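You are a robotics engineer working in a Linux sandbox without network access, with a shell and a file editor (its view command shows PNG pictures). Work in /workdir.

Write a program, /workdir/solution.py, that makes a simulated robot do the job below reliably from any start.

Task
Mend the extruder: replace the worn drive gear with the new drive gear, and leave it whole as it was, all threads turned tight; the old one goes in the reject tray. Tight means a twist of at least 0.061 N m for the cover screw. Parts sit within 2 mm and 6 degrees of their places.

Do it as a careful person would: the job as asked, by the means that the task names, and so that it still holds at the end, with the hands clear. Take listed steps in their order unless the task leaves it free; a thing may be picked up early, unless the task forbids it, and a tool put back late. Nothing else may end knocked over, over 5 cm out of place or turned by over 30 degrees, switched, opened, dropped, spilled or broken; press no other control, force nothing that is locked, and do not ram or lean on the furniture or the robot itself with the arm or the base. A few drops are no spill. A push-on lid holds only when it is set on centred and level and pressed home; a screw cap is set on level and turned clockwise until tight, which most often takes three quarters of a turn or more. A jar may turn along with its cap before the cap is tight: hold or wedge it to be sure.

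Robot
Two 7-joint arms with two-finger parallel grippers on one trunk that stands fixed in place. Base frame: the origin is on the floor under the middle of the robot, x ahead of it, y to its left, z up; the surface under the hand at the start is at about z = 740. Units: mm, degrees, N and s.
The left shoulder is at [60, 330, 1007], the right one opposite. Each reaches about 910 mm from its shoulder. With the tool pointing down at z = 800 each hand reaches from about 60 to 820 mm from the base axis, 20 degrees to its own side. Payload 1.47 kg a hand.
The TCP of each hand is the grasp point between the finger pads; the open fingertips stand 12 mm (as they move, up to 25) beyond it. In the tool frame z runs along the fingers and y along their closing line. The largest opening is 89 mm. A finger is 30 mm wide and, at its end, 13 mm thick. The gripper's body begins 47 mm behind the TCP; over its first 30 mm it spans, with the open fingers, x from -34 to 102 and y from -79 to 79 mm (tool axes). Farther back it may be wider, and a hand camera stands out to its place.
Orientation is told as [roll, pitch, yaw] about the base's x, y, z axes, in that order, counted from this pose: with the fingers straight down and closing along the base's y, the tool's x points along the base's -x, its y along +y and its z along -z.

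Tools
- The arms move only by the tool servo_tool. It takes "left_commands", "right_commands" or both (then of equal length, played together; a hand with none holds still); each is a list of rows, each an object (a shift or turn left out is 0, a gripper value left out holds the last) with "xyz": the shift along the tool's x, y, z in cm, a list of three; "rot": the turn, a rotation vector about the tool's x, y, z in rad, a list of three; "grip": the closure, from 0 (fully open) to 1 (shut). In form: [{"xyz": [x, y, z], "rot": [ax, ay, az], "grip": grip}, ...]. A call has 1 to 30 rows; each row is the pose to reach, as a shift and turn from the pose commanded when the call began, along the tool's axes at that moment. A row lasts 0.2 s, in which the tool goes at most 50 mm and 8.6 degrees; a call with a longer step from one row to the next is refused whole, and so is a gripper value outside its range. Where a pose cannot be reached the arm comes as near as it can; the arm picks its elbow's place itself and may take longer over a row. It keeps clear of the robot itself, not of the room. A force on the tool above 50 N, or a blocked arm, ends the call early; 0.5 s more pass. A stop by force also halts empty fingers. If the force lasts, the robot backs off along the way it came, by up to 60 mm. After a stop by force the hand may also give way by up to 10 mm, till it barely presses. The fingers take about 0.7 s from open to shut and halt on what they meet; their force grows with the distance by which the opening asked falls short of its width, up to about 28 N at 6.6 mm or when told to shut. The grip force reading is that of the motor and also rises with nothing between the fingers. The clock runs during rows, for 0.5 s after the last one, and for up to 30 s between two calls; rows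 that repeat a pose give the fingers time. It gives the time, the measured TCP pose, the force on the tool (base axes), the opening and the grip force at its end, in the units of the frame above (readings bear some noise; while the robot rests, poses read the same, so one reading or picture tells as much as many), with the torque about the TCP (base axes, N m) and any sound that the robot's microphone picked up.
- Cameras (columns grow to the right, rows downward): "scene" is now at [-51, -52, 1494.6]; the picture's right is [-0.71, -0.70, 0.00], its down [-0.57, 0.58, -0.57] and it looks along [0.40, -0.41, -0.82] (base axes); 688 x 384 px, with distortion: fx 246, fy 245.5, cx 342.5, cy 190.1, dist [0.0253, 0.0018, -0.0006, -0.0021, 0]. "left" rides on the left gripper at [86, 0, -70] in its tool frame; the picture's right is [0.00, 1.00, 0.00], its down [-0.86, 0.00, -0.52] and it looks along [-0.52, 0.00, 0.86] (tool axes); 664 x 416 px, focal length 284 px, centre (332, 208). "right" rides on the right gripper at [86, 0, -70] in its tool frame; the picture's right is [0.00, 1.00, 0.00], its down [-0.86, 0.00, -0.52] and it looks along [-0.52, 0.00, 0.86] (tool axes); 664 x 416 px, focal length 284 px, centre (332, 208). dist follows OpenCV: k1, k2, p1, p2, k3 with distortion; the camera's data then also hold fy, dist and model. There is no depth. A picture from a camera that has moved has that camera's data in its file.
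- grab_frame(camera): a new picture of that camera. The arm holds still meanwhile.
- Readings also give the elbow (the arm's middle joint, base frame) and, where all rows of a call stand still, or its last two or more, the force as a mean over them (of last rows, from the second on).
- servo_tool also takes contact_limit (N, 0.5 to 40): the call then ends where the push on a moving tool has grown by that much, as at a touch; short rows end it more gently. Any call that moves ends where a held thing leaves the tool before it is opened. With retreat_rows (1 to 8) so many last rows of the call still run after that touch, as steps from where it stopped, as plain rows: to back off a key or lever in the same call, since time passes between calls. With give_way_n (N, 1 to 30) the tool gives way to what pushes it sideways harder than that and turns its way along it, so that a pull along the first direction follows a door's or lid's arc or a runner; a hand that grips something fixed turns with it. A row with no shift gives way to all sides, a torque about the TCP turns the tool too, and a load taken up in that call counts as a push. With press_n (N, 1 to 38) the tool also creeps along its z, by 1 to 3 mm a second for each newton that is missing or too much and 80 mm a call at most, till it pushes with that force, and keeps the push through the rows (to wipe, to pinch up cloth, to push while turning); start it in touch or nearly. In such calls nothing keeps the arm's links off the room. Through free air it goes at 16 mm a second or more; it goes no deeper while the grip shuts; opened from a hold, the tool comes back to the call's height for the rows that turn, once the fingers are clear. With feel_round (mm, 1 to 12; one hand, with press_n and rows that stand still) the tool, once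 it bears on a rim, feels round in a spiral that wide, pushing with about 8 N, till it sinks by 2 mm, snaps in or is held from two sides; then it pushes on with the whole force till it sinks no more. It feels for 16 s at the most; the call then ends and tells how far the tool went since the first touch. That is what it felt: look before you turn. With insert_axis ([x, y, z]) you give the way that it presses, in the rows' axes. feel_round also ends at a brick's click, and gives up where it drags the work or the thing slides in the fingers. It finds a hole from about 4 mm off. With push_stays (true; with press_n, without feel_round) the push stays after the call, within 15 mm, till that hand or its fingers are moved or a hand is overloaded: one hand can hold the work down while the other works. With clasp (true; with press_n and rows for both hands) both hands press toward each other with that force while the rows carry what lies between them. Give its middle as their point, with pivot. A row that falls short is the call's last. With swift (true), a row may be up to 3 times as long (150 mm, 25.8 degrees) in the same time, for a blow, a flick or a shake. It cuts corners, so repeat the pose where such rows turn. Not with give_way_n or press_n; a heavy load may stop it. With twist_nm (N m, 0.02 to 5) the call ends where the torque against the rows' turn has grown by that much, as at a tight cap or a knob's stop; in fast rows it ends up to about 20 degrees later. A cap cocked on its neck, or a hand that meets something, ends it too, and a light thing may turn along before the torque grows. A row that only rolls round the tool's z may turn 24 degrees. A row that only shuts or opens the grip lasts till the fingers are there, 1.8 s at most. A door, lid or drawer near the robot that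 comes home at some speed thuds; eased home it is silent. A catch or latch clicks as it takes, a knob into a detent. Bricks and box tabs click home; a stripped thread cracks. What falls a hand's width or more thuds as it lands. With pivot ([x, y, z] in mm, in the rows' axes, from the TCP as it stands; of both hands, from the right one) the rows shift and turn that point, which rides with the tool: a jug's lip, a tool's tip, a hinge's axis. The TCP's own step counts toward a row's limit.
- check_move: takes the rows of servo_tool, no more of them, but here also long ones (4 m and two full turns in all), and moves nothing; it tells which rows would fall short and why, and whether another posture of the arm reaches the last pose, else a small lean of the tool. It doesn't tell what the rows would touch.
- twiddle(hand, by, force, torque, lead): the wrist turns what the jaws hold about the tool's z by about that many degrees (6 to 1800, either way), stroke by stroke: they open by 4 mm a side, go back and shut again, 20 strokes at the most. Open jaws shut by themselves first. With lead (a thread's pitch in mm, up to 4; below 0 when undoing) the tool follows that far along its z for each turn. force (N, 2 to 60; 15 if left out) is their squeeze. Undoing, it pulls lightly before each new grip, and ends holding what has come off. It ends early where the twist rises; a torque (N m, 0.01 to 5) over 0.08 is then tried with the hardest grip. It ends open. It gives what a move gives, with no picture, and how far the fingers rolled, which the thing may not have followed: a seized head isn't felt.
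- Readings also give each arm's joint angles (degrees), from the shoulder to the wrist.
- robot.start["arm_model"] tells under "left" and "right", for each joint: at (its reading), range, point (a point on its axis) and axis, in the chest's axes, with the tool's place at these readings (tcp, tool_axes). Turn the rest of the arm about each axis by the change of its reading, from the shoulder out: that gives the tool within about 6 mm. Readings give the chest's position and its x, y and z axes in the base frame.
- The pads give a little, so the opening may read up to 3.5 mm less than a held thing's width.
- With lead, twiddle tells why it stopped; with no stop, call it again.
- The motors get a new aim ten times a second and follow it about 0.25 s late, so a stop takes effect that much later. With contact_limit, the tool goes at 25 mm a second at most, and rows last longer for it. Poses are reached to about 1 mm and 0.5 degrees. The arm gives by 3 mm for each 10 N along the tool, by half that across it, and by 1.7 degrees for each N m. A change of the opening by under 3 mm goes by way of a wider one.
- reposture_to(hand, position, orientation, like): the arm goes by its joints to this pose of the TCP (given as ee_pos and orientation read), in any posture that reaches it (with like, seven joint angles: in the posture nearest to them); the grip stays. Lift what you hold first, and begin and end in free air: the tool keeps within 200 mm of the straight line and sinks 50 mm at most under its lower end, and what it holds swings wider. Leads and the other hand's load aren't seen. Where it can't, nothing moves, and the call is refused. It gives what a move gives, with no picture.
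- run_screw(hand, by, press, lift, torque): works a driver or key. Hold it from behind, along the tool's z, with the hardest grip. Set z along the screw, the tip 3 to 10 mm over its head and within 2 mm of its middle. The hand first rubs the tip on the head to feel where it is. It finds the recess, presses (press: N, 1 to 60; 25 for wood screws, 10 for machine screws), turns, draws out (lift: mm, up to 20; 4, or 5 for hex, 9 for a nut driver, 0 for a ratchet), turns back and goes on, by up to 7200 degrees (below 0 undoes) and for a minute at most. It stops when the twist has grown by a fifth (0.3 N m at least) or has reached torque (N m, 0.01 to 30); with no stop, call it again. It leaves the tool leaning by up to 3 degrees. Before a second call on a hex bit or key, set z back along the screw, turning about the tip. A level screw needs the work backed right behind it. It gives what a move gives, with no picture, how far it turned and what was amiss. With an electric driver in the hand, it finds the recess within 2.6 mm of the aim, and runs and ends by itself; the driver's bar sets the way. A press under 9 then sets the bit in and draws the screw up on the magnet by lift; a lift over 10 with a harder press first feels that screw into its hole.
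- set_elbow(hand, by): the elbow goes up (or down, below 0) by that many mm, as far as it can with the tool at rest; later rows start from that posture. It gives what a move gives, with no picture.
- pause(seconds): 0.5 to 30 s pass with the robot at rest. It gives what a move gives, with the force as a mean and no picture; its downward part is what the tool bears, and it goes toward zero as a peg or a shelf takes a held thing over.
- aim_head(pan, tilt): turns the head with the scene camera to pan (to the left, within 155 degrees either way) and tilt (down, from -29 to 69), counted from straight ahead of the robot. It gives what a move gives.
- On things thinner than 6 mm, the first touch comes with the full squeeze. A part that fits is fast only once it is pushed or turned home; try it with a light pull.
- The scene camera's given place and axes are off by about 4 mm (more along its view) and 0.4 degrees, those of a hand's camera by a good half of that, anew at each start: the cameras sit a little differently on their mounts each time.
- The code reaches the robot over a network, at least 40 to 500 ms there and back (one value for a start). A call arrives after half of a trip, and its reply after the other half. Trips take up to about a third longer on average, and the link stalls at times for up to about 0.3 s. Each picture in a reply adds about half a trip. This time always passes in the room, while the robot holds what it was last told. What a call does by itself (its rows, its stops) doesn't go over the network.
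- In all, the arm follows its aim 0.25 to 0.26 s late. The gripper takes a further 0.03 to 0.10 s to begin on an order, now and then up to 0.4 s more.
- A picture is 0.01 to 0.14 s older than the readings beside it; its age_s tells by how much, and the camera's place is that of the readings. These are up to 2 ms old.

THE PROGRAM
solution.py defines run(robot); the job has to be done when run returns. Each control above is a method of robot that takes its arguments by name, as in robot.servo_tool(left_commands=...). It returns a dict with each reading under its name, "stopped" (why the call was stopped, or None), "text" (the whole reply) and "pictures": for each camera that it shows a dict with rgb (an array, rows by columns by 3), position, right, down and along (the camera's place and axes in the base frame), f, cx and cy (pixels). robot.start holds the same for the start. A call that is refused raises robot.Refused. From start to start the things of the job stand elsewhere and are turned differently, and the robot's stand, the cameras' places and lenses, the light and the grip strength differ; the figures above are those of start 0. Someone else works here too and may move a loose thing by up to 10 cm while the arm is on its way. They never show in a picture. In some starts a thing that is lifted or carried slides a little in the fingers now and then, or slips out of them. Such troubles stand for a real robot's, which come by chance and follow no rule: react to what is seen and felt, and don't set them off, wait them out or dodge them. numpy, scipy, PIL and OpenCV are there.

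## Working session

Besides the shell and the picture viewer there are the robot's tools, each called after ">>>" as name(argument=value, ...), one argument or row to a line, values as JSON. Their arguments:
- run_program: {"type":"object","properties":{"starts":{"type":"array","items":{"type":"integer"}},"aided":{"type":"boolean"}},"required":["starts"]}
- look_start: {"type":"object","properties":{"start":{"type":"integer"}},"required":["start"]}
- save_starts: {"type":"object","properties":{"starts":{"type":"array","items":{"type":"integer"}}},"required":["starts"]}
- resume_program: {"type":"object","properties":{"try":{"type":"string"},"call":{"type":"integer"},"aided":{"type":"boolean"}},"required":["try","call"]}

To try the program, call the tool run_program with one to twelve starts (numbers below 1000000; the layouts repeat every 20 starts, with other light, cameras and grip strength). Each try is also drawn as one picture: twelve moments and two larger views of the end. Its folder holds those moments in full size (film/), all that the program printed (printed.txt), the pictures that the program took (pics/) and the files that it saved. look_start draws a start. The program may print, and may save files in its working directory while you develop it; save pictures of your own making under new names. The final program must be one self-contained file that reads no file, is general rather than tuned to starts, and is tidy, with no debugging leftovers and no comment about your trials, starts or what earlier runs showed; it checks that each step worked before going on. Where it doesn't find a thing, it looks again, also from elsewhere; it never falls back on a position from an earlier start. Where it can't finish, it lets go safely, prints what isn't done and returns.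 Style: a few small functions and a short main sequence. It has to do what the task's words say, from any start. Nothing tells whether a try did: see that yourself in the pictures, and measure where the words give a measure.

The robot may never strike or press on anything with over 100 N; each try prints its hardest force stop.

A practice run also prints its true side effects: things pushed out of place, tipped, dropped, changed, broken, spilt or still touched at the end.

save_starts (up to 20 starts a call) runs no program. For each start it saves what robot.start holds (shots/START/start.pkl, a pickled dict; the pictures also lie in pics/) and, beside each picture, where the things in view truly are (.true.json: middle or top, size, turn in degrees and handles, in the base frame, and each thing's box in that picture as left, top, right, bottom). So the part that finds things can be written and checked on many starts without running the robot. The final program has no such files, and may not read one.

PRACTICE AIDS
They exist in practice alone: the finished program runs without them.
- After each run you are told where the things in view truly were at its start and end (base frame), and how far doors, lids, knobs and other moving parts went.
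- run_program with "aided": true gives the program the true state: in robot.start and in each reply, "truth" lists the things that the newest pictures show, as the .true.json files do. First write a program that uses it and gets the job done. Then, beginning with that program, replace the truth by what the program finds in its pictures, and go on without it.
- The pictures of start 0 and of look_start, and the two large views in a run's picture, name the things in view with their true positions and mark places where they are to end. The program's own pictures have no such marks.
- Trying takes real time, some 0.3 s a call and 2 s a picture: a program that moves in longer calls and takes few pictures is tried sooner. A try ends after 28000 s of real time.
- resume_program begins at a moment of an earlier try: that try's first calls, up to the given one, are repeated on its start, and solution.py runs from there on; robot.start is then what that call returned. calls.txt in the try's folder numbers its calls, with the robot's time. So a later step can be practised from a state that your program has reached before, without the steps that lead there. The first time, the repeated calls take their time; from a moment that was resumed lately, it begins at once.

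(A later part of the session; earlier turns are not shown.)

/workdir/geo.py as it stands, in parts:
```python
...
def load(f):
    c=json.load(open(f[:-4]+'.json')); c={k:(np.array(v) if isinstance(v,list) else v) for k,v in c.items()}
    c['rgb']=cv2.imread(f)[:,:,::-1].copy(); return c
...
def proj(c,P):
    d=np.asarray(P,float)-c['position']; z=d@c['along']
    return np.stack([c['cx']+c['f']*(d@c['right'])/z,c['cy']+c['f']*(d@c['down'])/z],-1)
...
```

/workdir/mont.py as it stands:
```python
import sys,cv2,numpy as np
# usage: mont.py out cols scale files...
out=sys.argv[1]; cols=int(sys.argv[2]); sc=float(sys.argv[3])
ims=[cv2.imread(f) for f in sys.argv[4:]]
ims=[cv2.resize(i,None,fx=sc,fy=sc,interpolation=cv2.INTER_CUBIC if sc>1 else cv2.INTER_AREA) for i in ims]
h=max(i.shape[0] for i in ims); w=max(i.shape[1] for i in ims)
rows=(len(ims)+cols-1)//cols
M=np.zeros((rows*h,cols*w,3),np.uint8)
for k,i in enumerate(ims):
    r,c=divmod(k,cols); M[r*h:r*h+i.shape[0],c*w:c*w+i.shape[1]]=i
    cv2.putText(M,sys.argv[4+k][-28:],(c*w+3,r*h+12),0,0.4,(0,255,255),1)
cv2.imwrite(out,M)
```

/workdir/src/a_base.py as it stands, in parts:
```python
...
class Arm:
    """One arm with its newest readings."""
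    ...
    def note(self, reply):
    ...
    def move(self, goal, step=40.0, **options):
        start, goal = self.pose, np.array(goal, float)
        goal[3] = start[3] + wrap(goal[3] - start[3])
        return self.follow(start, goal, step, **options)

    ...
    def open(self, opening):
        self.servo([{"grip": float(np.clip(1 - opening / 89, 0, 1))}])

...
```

```bash
cd /workdir && cat fit0.py; cat fit2.py | head -60; cat lib0.py; python mont.py v/a.png 2 1 runs/021_start0/pics/*.png; ls runs/021_start0/pics
```

```text
import numpy as np, cv2, pickle, glob
from scipy.optimize import least_squares
from scipy.spatial.transform import Rotation as Rot
from geo import *
from lib0 import rot
def seg(a,b,n):
    a,b=np.array(a,float),np.array(b,float); s=((np.arange(n)+1)/(n+1))[:,None]
    return np.hstack([a+s*(b-a),np.tile((b-a)/np.linalg.norm(b-a),(n,1))])
def rect(x0,x1,y0,y1,z,n):
    c=[(x0,y0,z),(x1,y0,z),(x1,y1,z),(x0,y1,z)]
    return np.vstack([seg(c[i],c[(i+1)%4],n[i%2]) for i in range(4)])
def ring(x,y,z,r,n):
    a=np.arange(n)*2*np.pi/n
    return np.c_[x+r*np.cos(a),y+r*np.sin(a),a*0+z,-np.sin(a),np.cos(a),a*0]
def hidden(P,eye,boxes):
    d=eye-P; out=np.zeros(len(P),bool)
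    d=np.where(np.abs(d)<1e-9,1e-9,d)
    for b in boxes:
        lo,hi=np.array(b[0::2],float),np.array(b[1::2],float)
        inside=np.all((P>lo-.6)&(P<hi+.6),1)
        m=np.where(inside,-.3,1.5)[:,None]
        t0,t1=(lo-m-P)/d,(hi+m-P)/d
        a,bb=np.minimum(t0,t1).max(1),np.maximum(t0,t1).min(1)
        out|=(a<bb)&(bb>0)&(a<1)
    return out
def corr(c,m):
    B=np.array([c['right'],c['down'],c['along']]).T
    B2=B@Rot.from_rotvec(np.radians(m[3:6])).as_matrix()
    d=dict(c); d['position']=c['position']+B@m[:3]; d['right'],d['down'],d['along']=B2.T
    if len(m)>6: d['f']=c['f']*(1+m[6]/100)
    return d
def place(E,pose):
    R=Rot.from_euler('z',pose[3],degrees=True).as_matrix()
    return E[:,:3]@R.T+pose[:3],E[:,3:]@R.T,R
def match(c,P,T,reach):
    uv=proj(c,P); t=proj(c,P+.1*T)-uv; t/=np.linalg.norm(t,axis=1)[:,None]; n=np.c_[-t[:,1],t[:,0]]
    s=np.arange(-reach-1,reach+1.01,.25)
    prof=0
    for k in(-1,0,1):
        q=(uv[:,None]+s[None,:,None]*n[:,None]+k*.7*t[:,None]).astype(np.float32)
        prof=prof+cv2.remap(c['img'],q[...,0],q[...,1],cv2.INTER_CUBIC)/3
    g=np.linalg.norm(prof[:,4:]-prof[:,:-4],axis=2); s=s[2:-2]
    pk=np.zeros_like(g); pk[:,1:-1]=(g[:,1:-1]>=g[:,2:])&(g[:,1:-1]>g[:,:-2])
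    sc=pk*g*np.exp(-.5*(s/reach)**2)
    i=np.clip(sc.argmax(1),1,len(s)-2); r=np.arange(len(P))
    a,b,cc=g[r,i-1],g[r,i],g[r,i+1]
    off=s[i]+.25*np.clip(.5*(a-cc)/np.minimum(a-2*b+cc,-1e-6),-.5,.5)
    ok=(sc.max(1)>4)&(uv[:,0]>4)&(uv[:,0]<660)&(uv[:,1]>4)&(uv[:,1]<412)
    return uv+off[:,None]*n,n,ok
D0=dict(px=60,py=50,pz=8,bx=21,b0=13,b1=29,bz=72,l0=-26,l1=-18.5,lx0=-21,lx1=38,lz=71.5,hy=21,hr=2.4,gz=71,gr=8,gy=0,gx=0)
def model(D):
    E=np.vstack([rect(-D['px'],D['px'],-D['py'],D['py'],D['pz'],(30,25)),rect(-D['bx'],D['bx'],D['b0'],D['b1'],D['bz'],(20,8)),
      rect(D['lx0'],D['lx1'],D['l0'],D['l1'],D['lz'],(28,4)),ring(0,D['hy'],D['bz'],D['hr'],10),ring(D['gx'],D['gy'],D['gz'],D['gr'],24)])
    boxes=[(-25,25,-21,21,9,48),(-21,21,-26,29,48,56),(-21,21,13,29,56,72),(-21,38,-26,-18.5,56,71.5),(-16.5,-12.5,19,23,73,77),(12.5,16.5,19,23,73,77)]
    return E,boxes
if __name__=='__main__':
  for mode in('cam','tcp'):
    cs=[]
    for f in sorted(glob.glob('runs/007_start2/*open.pkl')):
        c,t,d=pickle.load(open(f,'rb')); c['img']=c['rgb'].astype(np.float32)
        if mode=='tcp':
            r,p,y=d['right_orientation']; R=rot(y,p,r)
            c['position']=np.array(d['right_ee_pos'])+R@[85.7,0,-70]; c['along']=R@[-.5175,0,.8557]; c['right']=R@[0,1,0]; c['down']=np.cross(c['along'],c['right'])
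        cs.append(c)
    keys=list(D0); x=np.r_[437,26,748,-64,np.zeros(6),[D0[k] for k in keys]]; x0=x.copy()
    for it,reach in enumerate((8,6,4,3,2,2,2)):
        D=dict(zip(keys,x[10:])); E,boxes=model(D); M=[]
        for c in cs:
            cc=corr(c,x[4:10]); P,T,R=place(E,x[:4]); q,n,ok=match(cc,P,T,reach)
            ok&=~hidden(E[:,:3],R.T@(cc['position']-x[:3]),boxes); M.append((q,n,ok))
        def res(x):
            E,_=model(dict(zip(keys,x[10:]))); P,T,R=place(E,x[:4])
            o=[((proj(corr(c,x[4:10]),P)-q)*n).sum(1)[ok] for c,(q,n,ok) in zip(cs,M)]
            w=np.full(len(keys),3 if it<3 else .05); w[keys.index('bz')]=100
            return np.concatenate(o+[(x[10:]-x0[10:])*w,x[4:7]*.1,x[7:10]*1])
        s=least_squares(res,x,loss='cauchy',f_scale=reach/4); x=s.x
    r=s.fun[:-len(keys)-6]
    print(mode,np.round(x[:10],2),'n',len(r),'med',np.median(abs(r)),'rms',np.sqrt(np.mean(r**2)))
    print({k:round(float(v),2) for k,v in zip(keys,x[10:])})
    E,_=model(dict(zip(keys,x[10:])))
    for c,(q,n,ok) in zip(cs,M):
        cc=corr(c,x[4:10])
        f=lambda p:((proj(cc,place(E,np.r_[p[0],p[1],x[2],p[2]])[0])-q)*n).sum(1)[ok]
        s=least_squares(f,x[[0,1,3]],loss='cauchy',f_scale=.5); print('   single',np.round(s.x-x[[0,1,3]],2),round(np.median(abs(s.fun)),2))
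    ims=[]
    for c,(q,n,ok) in zip(cs,M):
        im=cv2.resize(c['rgb'],None,fx=2,fy=2,interpolation=cv2.INTER_CUBIC)
        for p in proj(corr(c,x[4:10]),place(E,x[:4])[0])[ok]: cv2.circle(im,(int(round(p[0]*2+.5)),int(round(p[1]*2+.5))),1,(0,255,0),-1)
        ims.append(im[60:700,350:990])
    tile(ims[:6],3,f'v/{mode}.png')
from fit0 import *
np.set_printoptions(suppress=True,linewidth=200)
fs=sorted(glob.glob('runs/008_start2/*.pkl'))
D=dict(D0,b1=29.2,b0=13.2,l0=-26.2,l1=-18.3,hy=21.2)
E,boxes=model(D)
out=[]
for f in fs:
    c,t,d=pickle.load(open(f,'rb')); c['img']=c['rgb'].astype(np.float32)
    r,p,y=d['right_orientation']; R=rot(y,p,r)
    c2=dict(c); c2['position']=np.array(d['right_ee_pos'])+R@[85.7,0,-70]; c2['along']=R@[-.5175,0,.8557]; c2['right']=R@[0,1,0]; c2['down']=np.cross(c2['along'],c2['right'])
    # homography-free check: where do fixed points land, measured vs predicted
    out.append((c,c2))
g0=cv2.cvtColor(out[0][0]['rgb'],cv2.COLOR_RGB2GRAY)
cc=corr(out[0][1],np.array([-1,1.8,0,0,0,0.]))
P,T,Rl=place(np.array([[0,21.2,72,1,0,0],[0,0,71,1,0,0],[60,-50,8,1,0,0],[-60,-50,8,1,0,0.]]),np.array([437.4,26,748,-64.3]))
p0=proj(cc,P).astype(np.float32)
for c,c2 in out:
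    g=cv2.cvtColor(c['rgb'],cv2.COLOR_RGB2GRAY)
    guess=(p0+proj(c,P)-proj(out[0][0],P)).astype(np.float32)
    p1,st,_=cv2.calcOpticalFlowPyrLK(g0,g,p0,guess.copy(),winSize=(17,17),maxLevel=1,flags=cv2.OPTFLOW_USE_INITIAL_FLOW)
    print('cam',np.round((p1-guess).ravel(),1),'tcp',np.round((p1-(p0+proj(c2,P)-proj(out[0][1],P))).ravel(),1))
import numpy as np, cv2, json, pickle
from scipy.spatial.transform import Rotation as Rot
R0=np.diag([-1.,1.,-1.])
def rot(yaw=0,pitch=0,roll=0): return Rot.from_euler('xyz',[roll,pitch,yaw],degrees=True).as_matrix()@R0
class Bot:
    def __init__(s,robot):
        s.r=robot; s.last=robot.start; s.truth={}; s.n=0; s.note(robot.start)
    def note(s,res):
        s.last=res
        for t in res.get('truth',[]) or []: s.truth[t['name']]=t
        return res
    def pose(s,h):
        r,p,y=s.last[h+'_orientation']
        return np.array(s.last[h+'_ee_pos'],float),rot(y,p,r)
    def rows(s,h,p,R=None,step=45.,ang=8.,grip=None):
        p0,Rc=s.pose(h)
        R=Rc if R is None else R
        d=Rc.T@(np.array(p,float)-p0); rv=Rot.from_matrix(Rc.T@R).as_rotvec()
        n=max(1,int(np.ceil(np.linalg.norm(d)/step)),int(np.ceil(np.degrees(np.linalg.norm(rv))/ang)))
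        out=[]
        for i in range(1,n+1):
            r={'xyz':list(map(float,d*i/n/10)),'rot':list(map(float,rv*i/n))}
            if grip is not None: r['grip']=grip
            out.append(r)
        return out
    def move(s,h,p,R=None,step=45.,grip=None,hold=0,**kw):
        while True:
            rows=s.rows(h,p,R,step,grip=grip)
            done=len(rows)+hold<=30
            rows=rows+[rows[-1]]*hold if done else rows[:25]
            res=s.note(s.r.servo_tool(**{h+'_commands':rows},**kw))
            if done or res['stopped']: return res
    def grip(s,h,g,n=1):
        return s.note(s.r.servo_tool(**{h+'_commands':[{'grip':float(g)}]*n}))
    def snap(s,cam,name=None):
        res=s.r.grab_frame(camera=cam)
        for t in res.get('truth',[]) or []: s.truth[t['name']]=t
        pic=res['pictures'][cam]
        s.n+=1
        if name: pickle.dump((pic,res.get('truth'),{k:v for k,v in s.last.items() if k not in('pictures',)}),open(f'{s.n:02d}_{name}.pkl','wb'))
        return pic
    def show(s,h,tag=''):
        l=s.last
        print(tag,'t',l['t'],'pos',l[h+'_ee_pos'],'ori',l[h+'_orientation'],'F',l[h+'_contact_force'],'M',l[h+'_moment'],'w',l[h+'_width'],'gf',l[h+'_finger_force'],'J',l[h+'_joint angles'],'STOP',l['stopped'])
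CAM=np.array([86.,0,-70]); ALONG=np.array([-0.5168,0,0.8561])
def view(target,dist,R):
    return np.array(target,float)-R@(CAM+ALONG*dist)
def brief(r):
    return ' | '.join(l for l in r['text'].split('\n') if not l.startswith(('left_','right_','chest','head')))
def settle(b,h,p,R,tol=0.4,n=8):
    p=np.array(p,float)
    for i in range(n):
        q,_=b.pose(h)
        if np.linalg.norm(q-p)<tol: break
        b.move(h,q+(p-q)*(1 if i==0 else 0.6),R)
    print('  settled',i,np.round(b.pose(h)[0]-p,2))
def tr(b,*names):
    for n in names:
        t=b.truth.get(n)
        if t: print('    T',n,t['centre'],t['size'],t['yaw'],t['tilt'],t['foot_top_z'])
def loc(o,psi,x,y,z):
    a=np.radians(psi); return np.array([o[0]+y*np.cos(a)+x*np.sin(a),o[1]+y*np.sin(a)-x*np.cos(a),z])
000_left.json
000_left.png
000_right.json
000_right.png
000_scene.json
000_scene.png
016_left.json
016_left.png
019_left.json
019_left.png
025_right.json
025_right.png
028_right.json
028_right.png
034_right.json
034_right.png
037_right.json
037_right.png
042_right.json
042_right.png
046_right.json
046_right.png
050_right.json
050_right.png
053_right.json
053_right.png
```

```bash
cd /workdir && python - <<'E'
import pickle,numpy as np,json
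for s in range(20):
    d=pickle.load(open(f'shots/{s}/start.pkl','rb'))
    T={}
    import glob
    for f in glob.glob(f'shots/{s}/pics/*.true.json'):
        for t in json.load(open(f))['things']: T[t['name']]=t
    g=lambda n:(np.round(T[n]['centre'][:2]).astype(int).tolist()+[int(T[n]['yaw'])]) if n in T else None
    print(s,'B',g('extruder kit board'),'E',g('extruder'),'G',g('new drive gear'),'T',g('reject tray'),'D',g('hex screwdriver'),'L',g('extruder leaflet'),'l',np.round(d['left_ee_pos']).astype(int).tolist(),'r',np.round(d['right_ee_pos']).astype(int).tolist(),'el',np.round(d['left_elbow']).astype(int).tolist())
print(d.keys()); print(d['arm_model']['right'])
E
```

```text
0 B [388, -117, -91] E [323, -150, -37] G [447, -142, -79] T [464, -318, -91] D [324, -306, -91] L [713, -151, -99] l [514, 2, 1027] r [453, -454, 1009] el [182, 270, 1272]
1 B [432, 92, -90] E [448, 126, -104] G [371, 27, 11] T [512, -108, -90] D [372, -98, -90] L None l [384, 258, 1104] r [378, -102, 1077] el [36, 482, 1261]
2 B [387, 30, -91] E [437, 26, -64] G [253, 117, 148] T [465, -171, -91] D [325, -159, -91] L [679, 24, -90] l [350, 175, 1107] r [439, -146, 1040] el [13, 422, 1286]
3 B [427, -95, -90] E [468, -54, -106] G [340, -147, 67] T [507, -295, -90] D [367, -285, -90] L [737, -25, -97] l [461, 44, 1030] r [542, -353, 1020] el [116, 293, 1296]
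4 B [402, 91, -93] E [462, 119, -133] G [337, 152, -93] T [473, -112, -93] D [333, -96, -93] L [730, 111, -88] l [402, 230, 1062] r [449, -111, 1019] el [11, 402, 1288]
5 B [440, -33, -89] E [415, -64, -77] G [322, -78, -111] T [522, -232, -89] D [382, -224, -89] L None l [381, 90, 1080] r [371, -276, 1072] el [42, 348, 1304]
6 B [438, -69, -92] E [461, 42, -94] G [339, 104, -58] T [469, -83, 1] D [373, -257, -92] L [785, -86, -77] l [491, 307, 1004] r [442, -138, 1009] el [71, 362, 1303]
7 B [399, 168, -91] E [327, 82, -94] G [306, 369, 15] T [455, 199, 74] D [335, -21, -91] L [717, 169, -99] l [441, 474, 1097] r [463, 7, 1034] el [72, 263, 1299]
8 B [543, 43, -90] E [601, 94, -111] G [385, 208, -126] T [457, -19, 155] D [482, -147, -90] L None l [384, 258, 1111] r [456, -80, 1011] el [-3, 421, 1285]
9 B [560, 91, -90] E [536, 47, -72] G [464, 336, -10] T [640, -109, -90] D [500, -99, -90] L None l [476, 336, 1028] r [432, -166, 1002] el [66, 454, 1278]
10 B [458, 111, -90] E [490, 153, -94] G [503, 63, 83] T [540, -89, -90] D [400, -80, -90] L None l [403, 227, 1100] r [389, -44, 1085] el [28, 420, 1291]
11 B [456, 21, -91] E [503, 29, -39] G [400, 52, 56] T [533, -180, -91] D [393, -168, -91] L [769, 69, -95] l [358, 160, 1102] r [589, -287, 1005] el [33, 436, 1286]
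12 B [510, 130, -91] E [468, 54, -97] G [522, 368, 154] T [586, -72, -91] D [446, -59, -91] L None l [367, 282, 1082] r [384, -78, 1098] el [18, 507, 1243]
13 B [494, 134, -92] E [519, 207, -101] G [382, 348, -143] T [569, -68, -92] D [429, -54, -92] L [799, -23, -93] l [412, 420, 1046] r [559, -33, 1020] el [12, 266, 1293]
14 B [385, -108, -89] E [428, -61, -78] G [326, 115, 67] T [269, -127, 24] D [329, -299, -89] L [733, -169, -84] l [433, 163, 1038] r [386, -255, 1103] el [51, 354, 1304]
15 B [438, -21, -89] E [467, 70, -65] G [462, -67, 133] T [380, -77, -125] D [382, -212, -89] L [777, -48, -98] l [399, 235, 1035] r [428, -175, 1052] el [2, 394, 1292]
16 B [497, -103, -92] E [548, -15, -139] G [409, 66, -66] T [442, -199, -83] D [430, -291, -92] L None l [375, 114, 1098] r [406, -221, 1081] el [50, 385, 1299]
17 B [434, 31, -91] E [466, 107, -76] G [446, 259, -109] T [401, -42, 78] D [372, -158, -91] L [757, -165, -84] l [369, 279, 1077] r [488, -50, 1028] el [-31, 423, 1278]
18 B [448, 52, -87] E [435, 62, -84] G [414, 166, -91] T [539, -144, -87] D [398, -141, -87] L [758, 138, -94] l [404, 226, 1071] r [375, -114, 1067] el [5, 386, 1296]
19 B [446, 64, -92] E [508, 144, -129] G [344, 225, -176] T [346, 93, 141] D [378, -124, -92] L [769, 125, -101] l [414, 394, 1021] r [462, -21, 1005] el [27, 213, 1280]
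dict_keys(['stopped', 'text', 't', 'left_ee_pos', 'left_orientation', 'left_contact_force', 'left_moment', 'left_width', 'left_finger_force', 'left_joint angles', 'left_elbow', 'right_ee_pos', 'right_orientation', 'right_contact_force', 'right_moment', 'right_width', 'right_finger_force', 'right_joint angles', 'right_elbow', 'chest position', 'chest axes', 'head pan, tilt', 'pictures', 'arm_model'])
{'at': [24.64, 6.12, 13.59, 103.5, -1.53, 70.56, -141.34], 'range': [[-175.0, 175.0], [-116.0, 118.0], [-175.0, 175.0], [-3.0, 181.0], [-175.0, 175.0], [-95.0, 178.0], [-175.0, 175.0]], 'point': [[60.0, -330.0, 0.0], [60.0, -330.0, 0.0], [88.4, -317.0, 291.3], [129.4, -284.6, 285.9], [403.0, -68.3, 244.9], [403.0, -68.3, 244.9], [462.3, -20.9, 148.0]], 'axis': [[0.0, 0.0, 1.0], [-0.4169, 0.9089, 0.0], [0.0969, 0.0444, 0.9943], [-0.6176, 0.7861, 0.0251], [0.7363, 0.5891, -0.3328], [-0.6248, 0.7808, -0.0001], [0.0001, 0.0, -1.0]], 'slides': [False, False, False, False, False, False, False], 'tcp': [462.3, -20.9, -1.8], 'tool_axes': [[-1.0, 0.0, -0.0001], [0.0, 1.0, 0.0], [0.0001, 0.0, -1.0]]}
```

View /workdir/v/a.png

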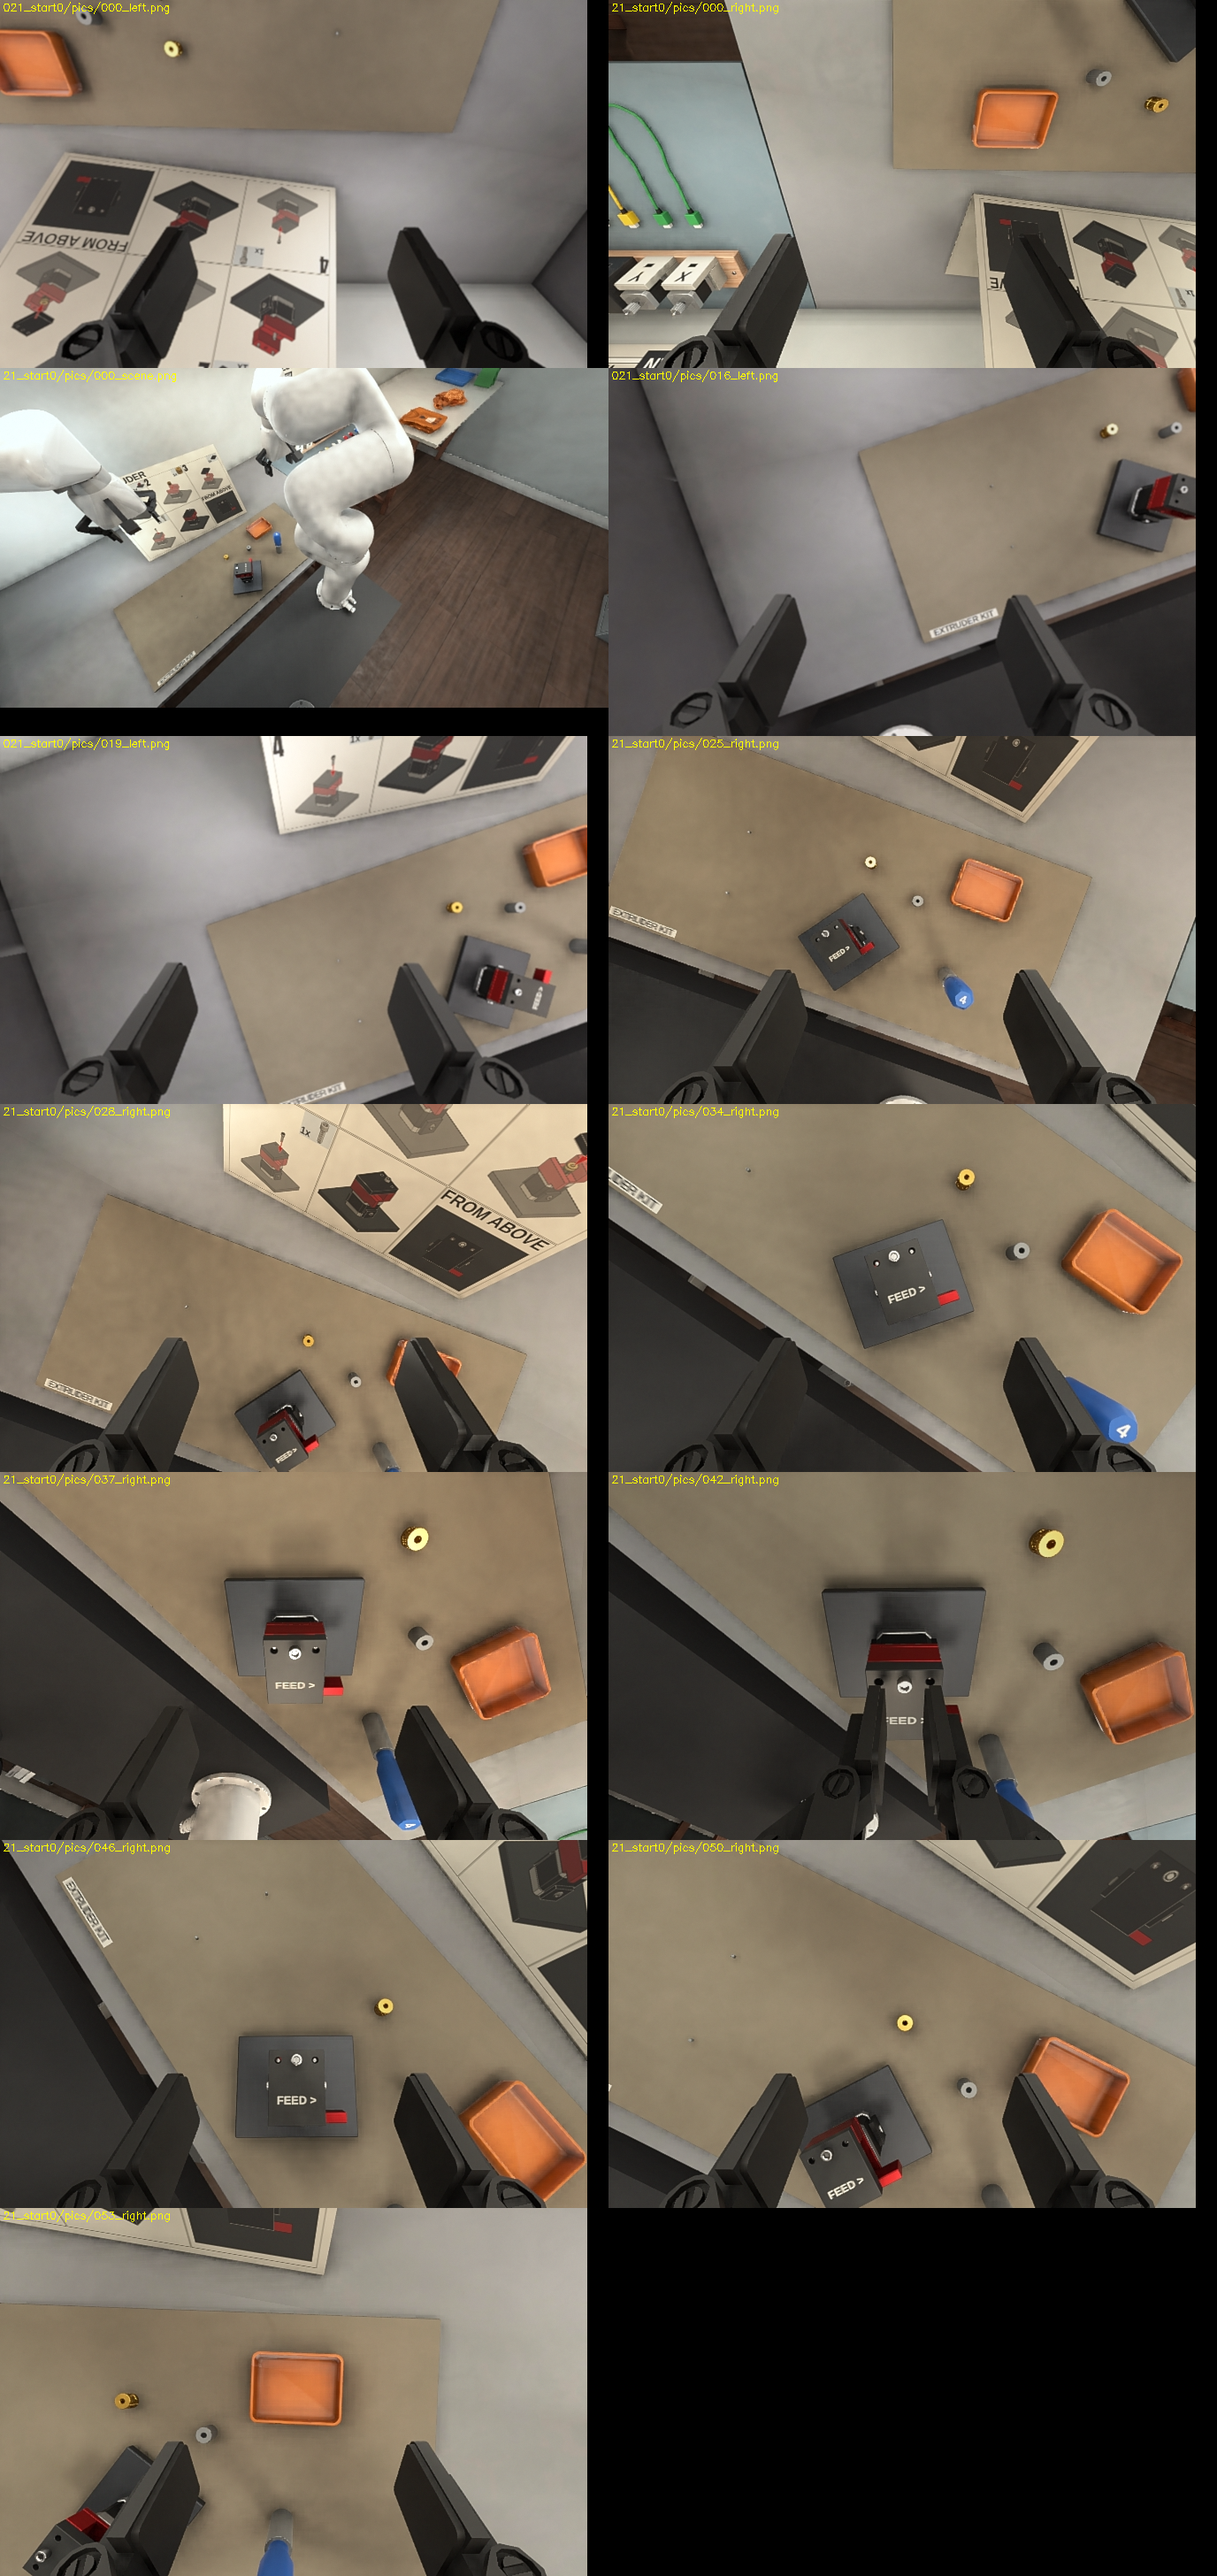

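View /workdir/start0/pics/000_scene.png

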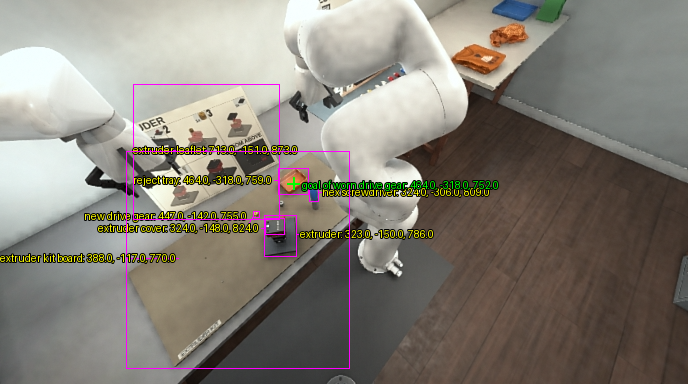

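```bash
cd /workdir && python fit1.py 2>&1 | head -24; cat > col.py <<'E'
import pickle,glob,numpy as np,cv2
from geo import *
np.set_printoptions(suppress=True,linewidth=200,precision=2)
def loc(t,p):
    a=np.radians(t['yaw']); return np.array([t['centre'][0]+p[0]*np.cos(a)-p[1]*np.sin(a),t['centre'][1]+p[0]*np.sin(a)+p[1]*np.cos(a),748+p[2]])
S={}
for f in sorted(glob.glob('runs/021_start*/*.pkl')):
    d=pickle.load(open(f,'rb')); c=d['pic']; c={k:(np.array(v) if isinstance(v,list) else v) for k,v in c.items()}; T=d['all']
    L=np.log(cv2.GaussianBlur(c['rgb'].astype(np.float32),(0,0),.8)+8)
    def at(P):
        uv=np.round(proj(c,np.atleast_2d(P))).astype(int); ok=(uv[:,0]>2)&(uv[:,0]<660)&(uv[:,1]>2)&(uv[:,1]<250)
        return L[uv[ok,1],uv[ok,0]]
    B=T['extruder kit board']
    b=at([loc(B,(x,y,0)) for x in range(-340,341,10) for y in range(-150,151,10)])
    if len(b)<100: continue
    b0=np.median(b,0); S.setdefault('b0',[]).append(np.exp(b0)[None])
    def add(k,P):
        v=at(P)-b0
        if len(v): S.setdefault(k,[]).append(np.c_[v.mean(1),v[:,0]-v[:,1],v[:,1]-v[:,2]])
    add('board',[loc(B,(x,y,0)) for x in range(-340,-280,10) for y in range(-100,151,30)]+[loc(B,(x,y,0)) for x in range(290,341,10) for y in range(-150,151,30)])
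    add('table',[loc(B,(x,y,-8)) for x in (-380,-400,375) for y in range(-100,100,30)])
    E=T['extruder']
    if 'over.' in f or 'screw' in f or 'lean' in f:
        add('plate',[loc(E,(x,y,8)) for x in (-55,55) for y in (10,25,40)]+[loc(E,(x,45,8)) for x in(-45,45)])
        add('cover',[loc(E,(x,y,81)) for x in (-15,0,15) for y in (-20,5)])
        add('lever',[loc(E,(30,-22,71.6))]); add('screw',[loc(E,(x,21+y,86)) for x,y in((3,0),(-3,0),(0,3),(0,-3))])
    G=T.get('new drive gear')
    if G: add('gear',[loc(G,(x,y,15)) for x,y in((5,0),(-5,0),(0,5),(0,-5))])
    R=T.get('reject tray')
    if R: add('tray',[loc(R,(x,y,12)) for x,y in((15,0),(-15,0),(0,15),(0,-15))])
    D=T.get('hex screwdriver')
    if D: add('driver',[loc(D,(0,0,90))])
for k,v in S.items():
    v=np.vstack(v); print(k,len(v)); print(np.percentile(v,[0.5,5,25,50,75,95,99.5],axis=0).T)
E
python col.py
```

```text
cam 0 [437.21  25.   748.79 -64.15  -2.09   2.02   0.66  -0.12   0.31  -0.15   0.    -0.    -0.    -0.  ] n 1529 med 0.2910716198584838 rms 0.6124442254157838
{'px': 60.0, 'py': 50.0, 'pz': 11.99, 'bx': 21.2, 'b0': 13.64, 'b1': 29.86, 'bz': 72.0, 'l0': -26.01, 'l1': -18.28, 'lx0': -20.6, 'lx1': 34.8, 'lz': 71.53, 'hy': 21.9, 'hr': 2.6, 'gz': 71.43, 'gr': 8.12, 'gy': 0.37, 'gx': 0.19}
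   single [ 0.   -0.12  0.03] 0.19
   single [-0.15 -0.03  0.07] 0.39
   single [0.15 0.   0.14] 0.41
   single [ 0.26 -0.28 -0.2 ] 0.29
   single [-0.14 -0.11 -0.11] 0.26
   single [-0.06  0.11  0.11] 0.19
   single [ 0.03  0.   -0.11] 0.22
cam 1 [437.23  25.01 748.62 -64.14  -2.13   1.42  -4.43  -0.27   0.32  -0.19   2.94   0.52  -0.    -0.  ] n 1453 med 0.304027455105886 rms 0.5763043108474988
{'px': 60.0, 'py': 50.0, 'pz': 11.69, 'bx': 21.36, 'b0': 13.79, 'b1': 28.36, 'bz': 72.0, 'l0': -26.24, 'l1': -18.43, 'lx0': -20.77, 'lx1': 35.06, 'lz': 71.56, 'hy': 22.12, 'hr': 2.65, 'gz': 71.48, 'gr': 8.19, 'gy': 0.39, 'gx': 0.2}
   single [-0.01 -0.09  0.06] 0.15
   single [-0.15 -0.04 -0.09] 0.36
   single [0.15 0.03 0.07] 0.42
   single [ 0.22 -0.2  -0.16] 0.33
   single [-0.21 -0.14 -0.18] 0.24
   single [-0.04  0.09  0.15] 0.24
   single [ 0.05  0.01 -0.09] 0.22
tcp 0 [437.41  26.12 747.47 -64.85  -0.94   1.76   1.27   0.08  -0.06   0.52   0.     0.     0.    -0.  ] n 1434 med 0.3619126554788914 rms 0.6541208458761043
{'px': 60.0, 'py': 50.0, 'pz': 12.58, 'bx': 21.0, 'b0': 13.19, 'b1': 28.69, 'bz': 72.0, 'l0': -26.47, 'l1': -18.73, 'lx0': -20.7, 'lx1': 38.01, 'lz': 71.7, 'hy': 21.47, 'hr': 2.54, 'gz': 71.4, 'gr': 8.19, 'gy': 0.0, 'gx': 0.4}
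   single [-0.06  0.04 -0.02] 0.22
   single [ 0.07 -0.11 -0.04] 0.35
   single [ 0.24 -0.32  0.08] 0.41
   single [-0.02 -0.1   0.14] 0.28
b0 118
[[104.04 114.92 129.26 136.88 148.51 162.62 174.77]
 [ 91.37 103.38 117.17 126.75 133.96 151.22 163.79]
 [ 78.35  87.89 102.25 109.38 117.19 132.61 143.57]]
board 4540
[[-0.42 -0.16  0.01  0.08  0.14  0.21  0.3 ]
 [-0.38 -0.03 -0.02 -0.01 -0.    0.    0.01]
 [-0.55 -0.03 -0.01 -0.    0.    0.01  0.02]]
table 551
[[-0.33 -0.15  0.07  0.18  0.27  0.37  0.42]
 [-0.12 -0.11 -0.09 -0.08 -0.08 -0.07 -0.06]
 [-0.17 -0.16 -0.15 -0.14 -0.13 -0.12 -0.1 ]]
gear 181
[[-1.16 -0.85 -0.41 -0.04  0.18  0.53  0.74]
 [-0.15 -0.07  0.07  0.12  0.15  0.21  0.42]
 [-0.08  0.01  0.36  0.51  0.6   0.76  0.98]]
tray 300
[[-0.23 -0.14 -0.01  0.06  0.14  0.25  0.4 ]
 [ 0.27  0.32  0.39  0.42  0.45  0.5   0.52]
 [ 0.08  0.2   0.28  0.33  0.39  0.55  0.66]]
plate 335
[[-0.85 -0.73 -0.49 -0.32 -0.19 -0.11 -0.06]
 [-0.16 -0.14 -0.12 -0.11 -0.1  -0.09 -0.08]
 [-0.24 -0.21 -0.19 -0.18 -0.17 -0.14 -0.11]]
cover 108
[[-0.91 -0.83 -0.57 -0.37 -0.27 -0.13 -0.01]
 [-0.14 -0.11 -0.1  -0.09 -0.08 -0.07 -0.06]
 [-0.17 -0.15 -0.13 -0.12 -0.12 -0.1  -0.08]]
lever 21
[[-0.87 -0.81 -0.57 -0.42 -0.33 -0.06  0.1 ]
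 [ 0.77  0.93  1.13  1.21  1.29  1.36  1.37]
 [-0.24 -0.21 -0.2  -0.19 -0.13 -0.11 -0.1 ]]
screw 168
[[-1.14 -0.84 -0.31  0.07  0.52  0.69  0.79]
 [-0.16 -0.11 -0.09 -0.08 -0.07 -0.06 -0.04]
 [-0.22 -0.16 -0.14 -0.12 -0.11 -0.09 -0.08]]
driver 27
[[-0.73 -0.68 -0.57 -0.48 -0.24  0.47  0.62]
 [-0.79 -0.77 -0.68 -0.63 -0.58 -0.21 -0.12]
 [-0.74 -0.72 -0.7  -0.68 -0.66 -0.3  -0.23]]
```

```bash
cd /workdir && cat > t3.py <<'E'
import pickle,glob,numpy as np
from scipy.spatial.transform import Rotation as R
np.set_printoptions(suppress=True,linewidth=200,precision=2)
N=np.array([[0,1,0],[-.8557,0,-.5175],[-.5175,0,.8557]]).T
for s in (0,1,13):
  for f in sorted(glob.glob(f'runs/021_start{s}/*.pkl')):
    d=pickle.load(open(f,'rb')); c=d['pic']; A=d['axes']
    B=np.array([c['right'],c['down'],c['along']]).T
    print(s,d['side'],f[-14:-4],(np.array(c['position'])-d['position'])@A,np.degrees(R.from_matrix(A.T@B@N.T).as_rotvec()),'world',np.array(c['position'])-d['position']-A@[85.7,0,-70],np.degrees(R.from_matrix(B@N.T@A.T).as_rotvec()),c['f'])
print(c.keys(), c['position'], c['right'],d['position'])
E
python t3.py
```

```text
0 left /01_survey [ 85.26  -0.53 -69.75] [-0.07  0.06  0.02] world [-0.05  0.58 -0.44] [-0.07 -0.03 -0.05] 284.4
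0 left /02_survey [ 85.48  -0.22 -70.24] [0.02 0.04 0.05] world [-0.21  0.31  0.09] [ 0.03 -0.06 -0.03] 284.4
0 right /03_survey [ 85.65  -0.64 -69.79] [-0.01  0.14  0.03] world [-0.16  0.63 -0.21] [ 0.06 -0.13 -0.03] 284.4
0 right /04_survey [ 84.89  -0.51 -69.51] [0.01 0.01 0.08] world [-0.59  0.33 -0.84] [ 0.05  0.01 -0.06] 284.4
0 right t0/05_over [ 85.43  -0.21 -70.11] [0.01 0.03 0.06] world [-0.35  0.01 -0.04] [ 0.05 -0.   -0.05] 284.4
0 right 0/06_screw [ 86.07  -0.54 -70.2 ] [0.03 0.04 0.07] world [-0.21  0.62  0.2 ] [ 0.05 -0.   -0.07] 284.4
0 right 0/07_screw [ 85.65  -0.22 -70.3 ] [-0.    0.04  0.15] world [-0.2  0.1  0.3] [ 0.03 -0.02 -0.15] 284.4
0 right t0/08_lean [ 85.54  -0.73 -69.77] [-0.07  0.04  0.04] world [-0.56  0.46 -0.28] [ 0.02 -0.04 -0.08] 284.4
0 right 9_over_new [ 85.65  -1.16 -69.79] [-0.04 -0.02  0.07] world [-0.45  1.07 -0.21] [-0.01  0.02 -0.08] 284.4
0 right 0_over_rej [ 85.2   -0.64 -70.17] [-0.11 -0.05  0.09] world [-0.53  0.63 -0.1 ] [-0.05  0.05 -0.13] 284.4
1 left /01_survey [ 84.59   0.2  -68.32] [-0.06  0.    0.11] world [-0.16 -0.16 -2.01] [ 0.   -0.   -0.12] 284.4
1 left /02_survey [ 85.77   0.37 -70.5 ] [0.04 0.22 0.14] world [-0.31 -0.28  0.46] [ 0.03 -0.24 -0.09] 284.4
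1 right /03_survey [ 85.89   0.33 -69.64] [0.05 0.08 0.04] world [ 0.44 -0.19 -0.21] [ 0.09 -0.05 -0.  ] 284.4
1 right /04_survey [ 85.73   0.3  -70.01] [0.02 0.16 0.08] world [ 0.12 -0.28  0.02] [ 0.11 -0.13 -0.06] 284.4
1 left t1/05_over [ 85.47   0.29 -69.66] [0.01 0.16 0.13] world [-0.15 -0.25 -0.41] [-0.   -0.18 -0.11] 284.4
1 left 1/06_screw [ 86.1  -0.4 -69.6] [0.06 0.14 0.06] world [ 0.49  0.29 -0.4 ] [ 0.03 -0.15 -0.06] 284.4
1 left 1/07_screw [ 86.53   0.33 -70.1 ] [0.07 0.11 0.12] world [ 0.73 -0.52  0.1 ] [ 0.04 -0.12 -0.12] 284.4
1 left t1/08_lean [ 85.88  -0.31 -69.66] [0.   0.14 0.08] world [ 0.43  0.21 -0.12] [ 0.02 -0.15 -0.05] 284.4
1 left 9_over_new [ 85.92   0.05 -70.01] [0.06 0.09 0.06] world [ 0.09 -0.16  0.13] [-0.01 -0.12 -0.02] 284.4
1 right 0_over_rej [ 85.54   0.94 -69.86] [-0.07  0.18  0.11] world [ 0.35 -0.87 -0.21] [ 0.08 -0.16 -0.13] 284.4
13 left /01_survey [ 85.45   0.45 -69.86] [-0.1   0.07 -0.03] world [-0.29 -0.37 -0.24] [-0.12 -0.03 -0.02] 284.4
13 left /02_survey [ 84.99   0.21 -70.47] [-0.04  0.08 -0.  ] world [-0.87  0.09  0.03] [-0.06 -0.06 -0.02] 284.4
13 right /03_survey [ 85.     0.48 -70.21] [ 0.03  0.08 -0.07] world [-0.5  -0.7  -0.18] [ 0.02 -0.08  0.08] 284.4
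13 right /04_survey [ 84.14   1.04 -70.59] [0.11 0.12 0.15] world [-1.18 -1.54 -0.31] [ 0.2  -0.05 -0.07] 284.4
13 left 13/05_over [ 85.14  -0.05 -70.1 ] [ 0.03  0.02 -0.05] world [-0.5   0.18 -0.21] [-0.01 -0.02  0.06] 284.4
13 left 3/06_screw [ 85.44   0.11 -69.8 ] [-0.03  0.01 -0.03] world [-0.28 -0.06 -0.2 ] [-0.03 -0.    0.03] 284.4
13 left 3/07_screw [ 85.35   0.29 -69.85] [-0.05  0.   -0.04] world [-0.4  -0.22 -0.15] [-0.05  0.01  0.04] 284.4
13 left 13/08_lean [ 84.92   0.08 -70.08] [ 0.06  0.04 -0.09] world [-0.61  0.04 -0.5 ] [-0.03 -0.04  0.1 ] 284.4
13 left 9_over_new [ 84.83   0.28 -70.1 ] [ 0.07  0.04 -0.17] world [-0.78 -0.33 -0.37] [-0.03 -0.04  0.18] 284.4
13 right 0_over_rej [ 85.05   0.87 -70.48] [-0.04  0.02  0.01] world [-0.32 -1.14  0.09] [-0.02 -0.03 -0.03] 284.4
dict_keys(['position', 'right', 'down', 'along', 'f', 'cx', 'cy', 'age_s', 'rgb']) [ 567.3  -69.9 1020.3] [ 0.45 -0.89  0.  ] [533.  -86.4 916.6]
```

```bash
cd /workdir && cat > ex21.py <<'E'

import pickle
def run(robot):
    a=Arm(robot,'right'); L=[]
    def rd(r): return np.r_[r['right_ee_pos'],r['right_orientation']]
    def snap(goal):
        s=rd(a.reply); o=[goal,s]
        for k in range(2):
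            r=robot.grab_frame(camera='right'); p=r['pictures']['right']
            o+=[rd(r) if 'right_ee_pos' in r else None,np.r_[p['position'],p['right'],p['down'],p['along']],r['t']]
            if k==0: robot.pause(seconds=1.5)
        L.append(o); a.note(r)
    print(robot.start['right_joint angles'])
    r=robot.reposture_to(hand='right',position=[430,-150,1080],orientation=[0,0,180],like=[25,0,0,90,0,90,25]); a.note(r)
    print(r['t'],r['right_joint angles'],r['text'][-300:])
    for g in([430,-100,980,0,0],[430,-100,950,0,0],[431,-100,950,0,0],[431,-99,950,0,0],[431,-99,949,0,0],[400,0,950,20,45],[400,0,930,20,45],[400,1,930,20,45],[350,-250,950,-40,30],[350,-250,940,-40,30],[500,100,960,90,30],[500,100,950,90,30]):
        g=np.array(g,float); a.move(g); snap(g)
    pickle.dump(L,open('L.pkl','wb'))
    r=robot.aim_head(pan=0,tilt=15); r=robot.grab_frame(camera='scene')
E
cat src/a_base.py ex21.py > solution.py
```

```text
(no output)
```

>>> run_program(
  starts=[2],
)

```text
start 2: the program crashed; ended at 6 s after 3 calls; force stops 0; side effects: none; picture: runs/022_start2/film.png
truly, at the start (base frame, mm): extruder middle [437.0, 26.0, 786.0], turned -64.0 degrees; extruder cover middle [439.0, 26.0, 824.0], turned -64.0 degrees; new drive gear middle [253.0, 117.0, 755.0], turned 148.0 degrees; cover screw middle [456.0, 35.0, 823.0], turned -64.0 degrees; reject top [465.0, -171.0, 752.0], turned -91.0 degrees; hex screwdriver middle [325.0, -159.0, 809.0], turned -91.0 degrees; reject tray middle [465.0, -171.0, 759.0], turned -91.0 degrees; extruder kit board middle [387.0, 30.0, 770.0], turned -91.0 degrees; extruder leaflet middle [679.0, 24.0, 873.0], turned -90.0 degrees
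truly, at the end (base frame, mm): extruder middle [437.0, 26.0, 786.0], turned -64.0 degrees; extruder cover middle [439.0, 26.0, 824.0], turned -64.0 degrees; new drive gear middle [253.0, 117.0, 755.0], turned 148.0 degrees; cover screw middle [456.0, 35.0, 823.0], turned -64.0 degrees; reject top [465.0, -171.0, 752.0], turned -91.0 degrees; hex screwdriver middle [325.0, -159.0, 809.0], turned -91.0 degrees; reject tray middle [465.0, -171.0, 759.0], turned -91.0 degrees; extruder kit board middle [387.0, 30.0, 770.0], turned -91.0 degrees; extruder leaflet middle [679.0, 24.0, 873.0], turned -90.0 degrees
[83.3, -18.5, -50.0, 116.3, -14.5, 76.3, -141.6]
4.2 [27.5, -13.0, -1.4, 112.1, -0.4, 80.8, 26.1] ht_moment: [-0.02, 0.02, 0.0]
right_width: 88.9
right_finger_force: 0.1
right_joint angles: [27.5, -13.0, -1.4, 112.1, -0.4, 80.8, 26.1]
right_elbow: [47.0, -334.9, 1304.8]
chest position: [0.2, -0.0, 1007.1]
chest axes: [[1.0, 0.0, 0.0], [0.0, 1.0, 0.0], [0.0, 0.0, 1.0]]
head pan, tilt: [4.8, 59.6]
Traceback (most recent call last):
  File "solution.py", line 211, in run
    g=np.array(g,float); a.move(g); snap(g)
                                    ~~~~^^^
  File "solution.py", line 204, in snap
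    o+=[rd(r) if 'right_ee_pos' in r else None,np.r_[p['position'],p['right'],p['down'],p['along']],r['t']]
                                                                                                    ~^^^^^
KeyError: 't'
```

```bash
cd /workdir && python - <<'E'
s=open('ex21.py').read()
a=s.index("    def snap(goal)"); b=s.index("    print(robot.start['right_joint")
s=s[:a]+'''    def snap(goal):
        o=[goal]; r=a.reply
        for k in range(3):
            g=robot.grab_frame(camera='right'); p=g['pictures']['right']
            o+=[(rd(r),np.r_[p['position'],p['right'],p['down'],p['along']],r['t'],r['right_joint angles'])]
            if k<2: r=robot.pause(seconds=.5+k)
        L.append(o); a.note(r)
        if len(L)==1: print(list(g),g['text'],list(a.reply['pictures']))
'''+s[b:]
s=s.replace("print(r['t'],r['right_joint angles'],r['text'][-300:])","")
open('ex21.py','w').write(s)
E
cat src/a_base.py ex21.py > solution.py
```

```text
(no output)
```

>>> run_program(
  starts=[0],
  aided=true,
)

```text
start 0: the program ran to its end; ended at 64 s after 75 calls; force stops 1, the hardest at 50 N; side effects: none; picture: runs/023_start0/film.png
truly, at the start (base frame, mm): extruder middle [323.0, -150.0, 786.0], turned -37.0 degrees; extruder cover middle [324.0, -148.0, 824.0], turned -37.0 degrees; new drive gear middle [447.0, -142.0, 755.0], turned -79.0 degrees; reject top [464.0, -318.0, 752.0], turned -91.0 degrees; hex screwdriver middle [324.0, -306.0, 809.0], turned -91.0 degrees; reject tray middle [464.0, -318.0, 759.0], turned -91.0 degrees; extruder leaflet middle [713.0, -151.0, 873.0], turned -99.0 degrees; extruder kit board middle [388.0, -117.0, 770.0], turned -91.0 degrees
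truly, at the end (base frame, mm): extruder middle [323.0, -150.0, 786.0], turned -37.0 degrees; new drive gear middle [447.0, -142.0, 755.0], turned -79.0 degrees; reject top [464.0, -318.0, 752.0], turned -91.0 degrees; extruder kit board middle [388.0, -117.0, 770.0], turned -91.0 degrees; extruder leaflet middle [713.0, -151.0, 873.0], turned -99.0 degrees; reject tray middle [464.0, -318.0, 759.0], turned -91.0 degrees
[-75.4, -21.1, 50.7, 122.6, 17.0, 71.9, 148.0]
['stopped', 'text', 'taken', 'truth', 'pictures'] taken []
```

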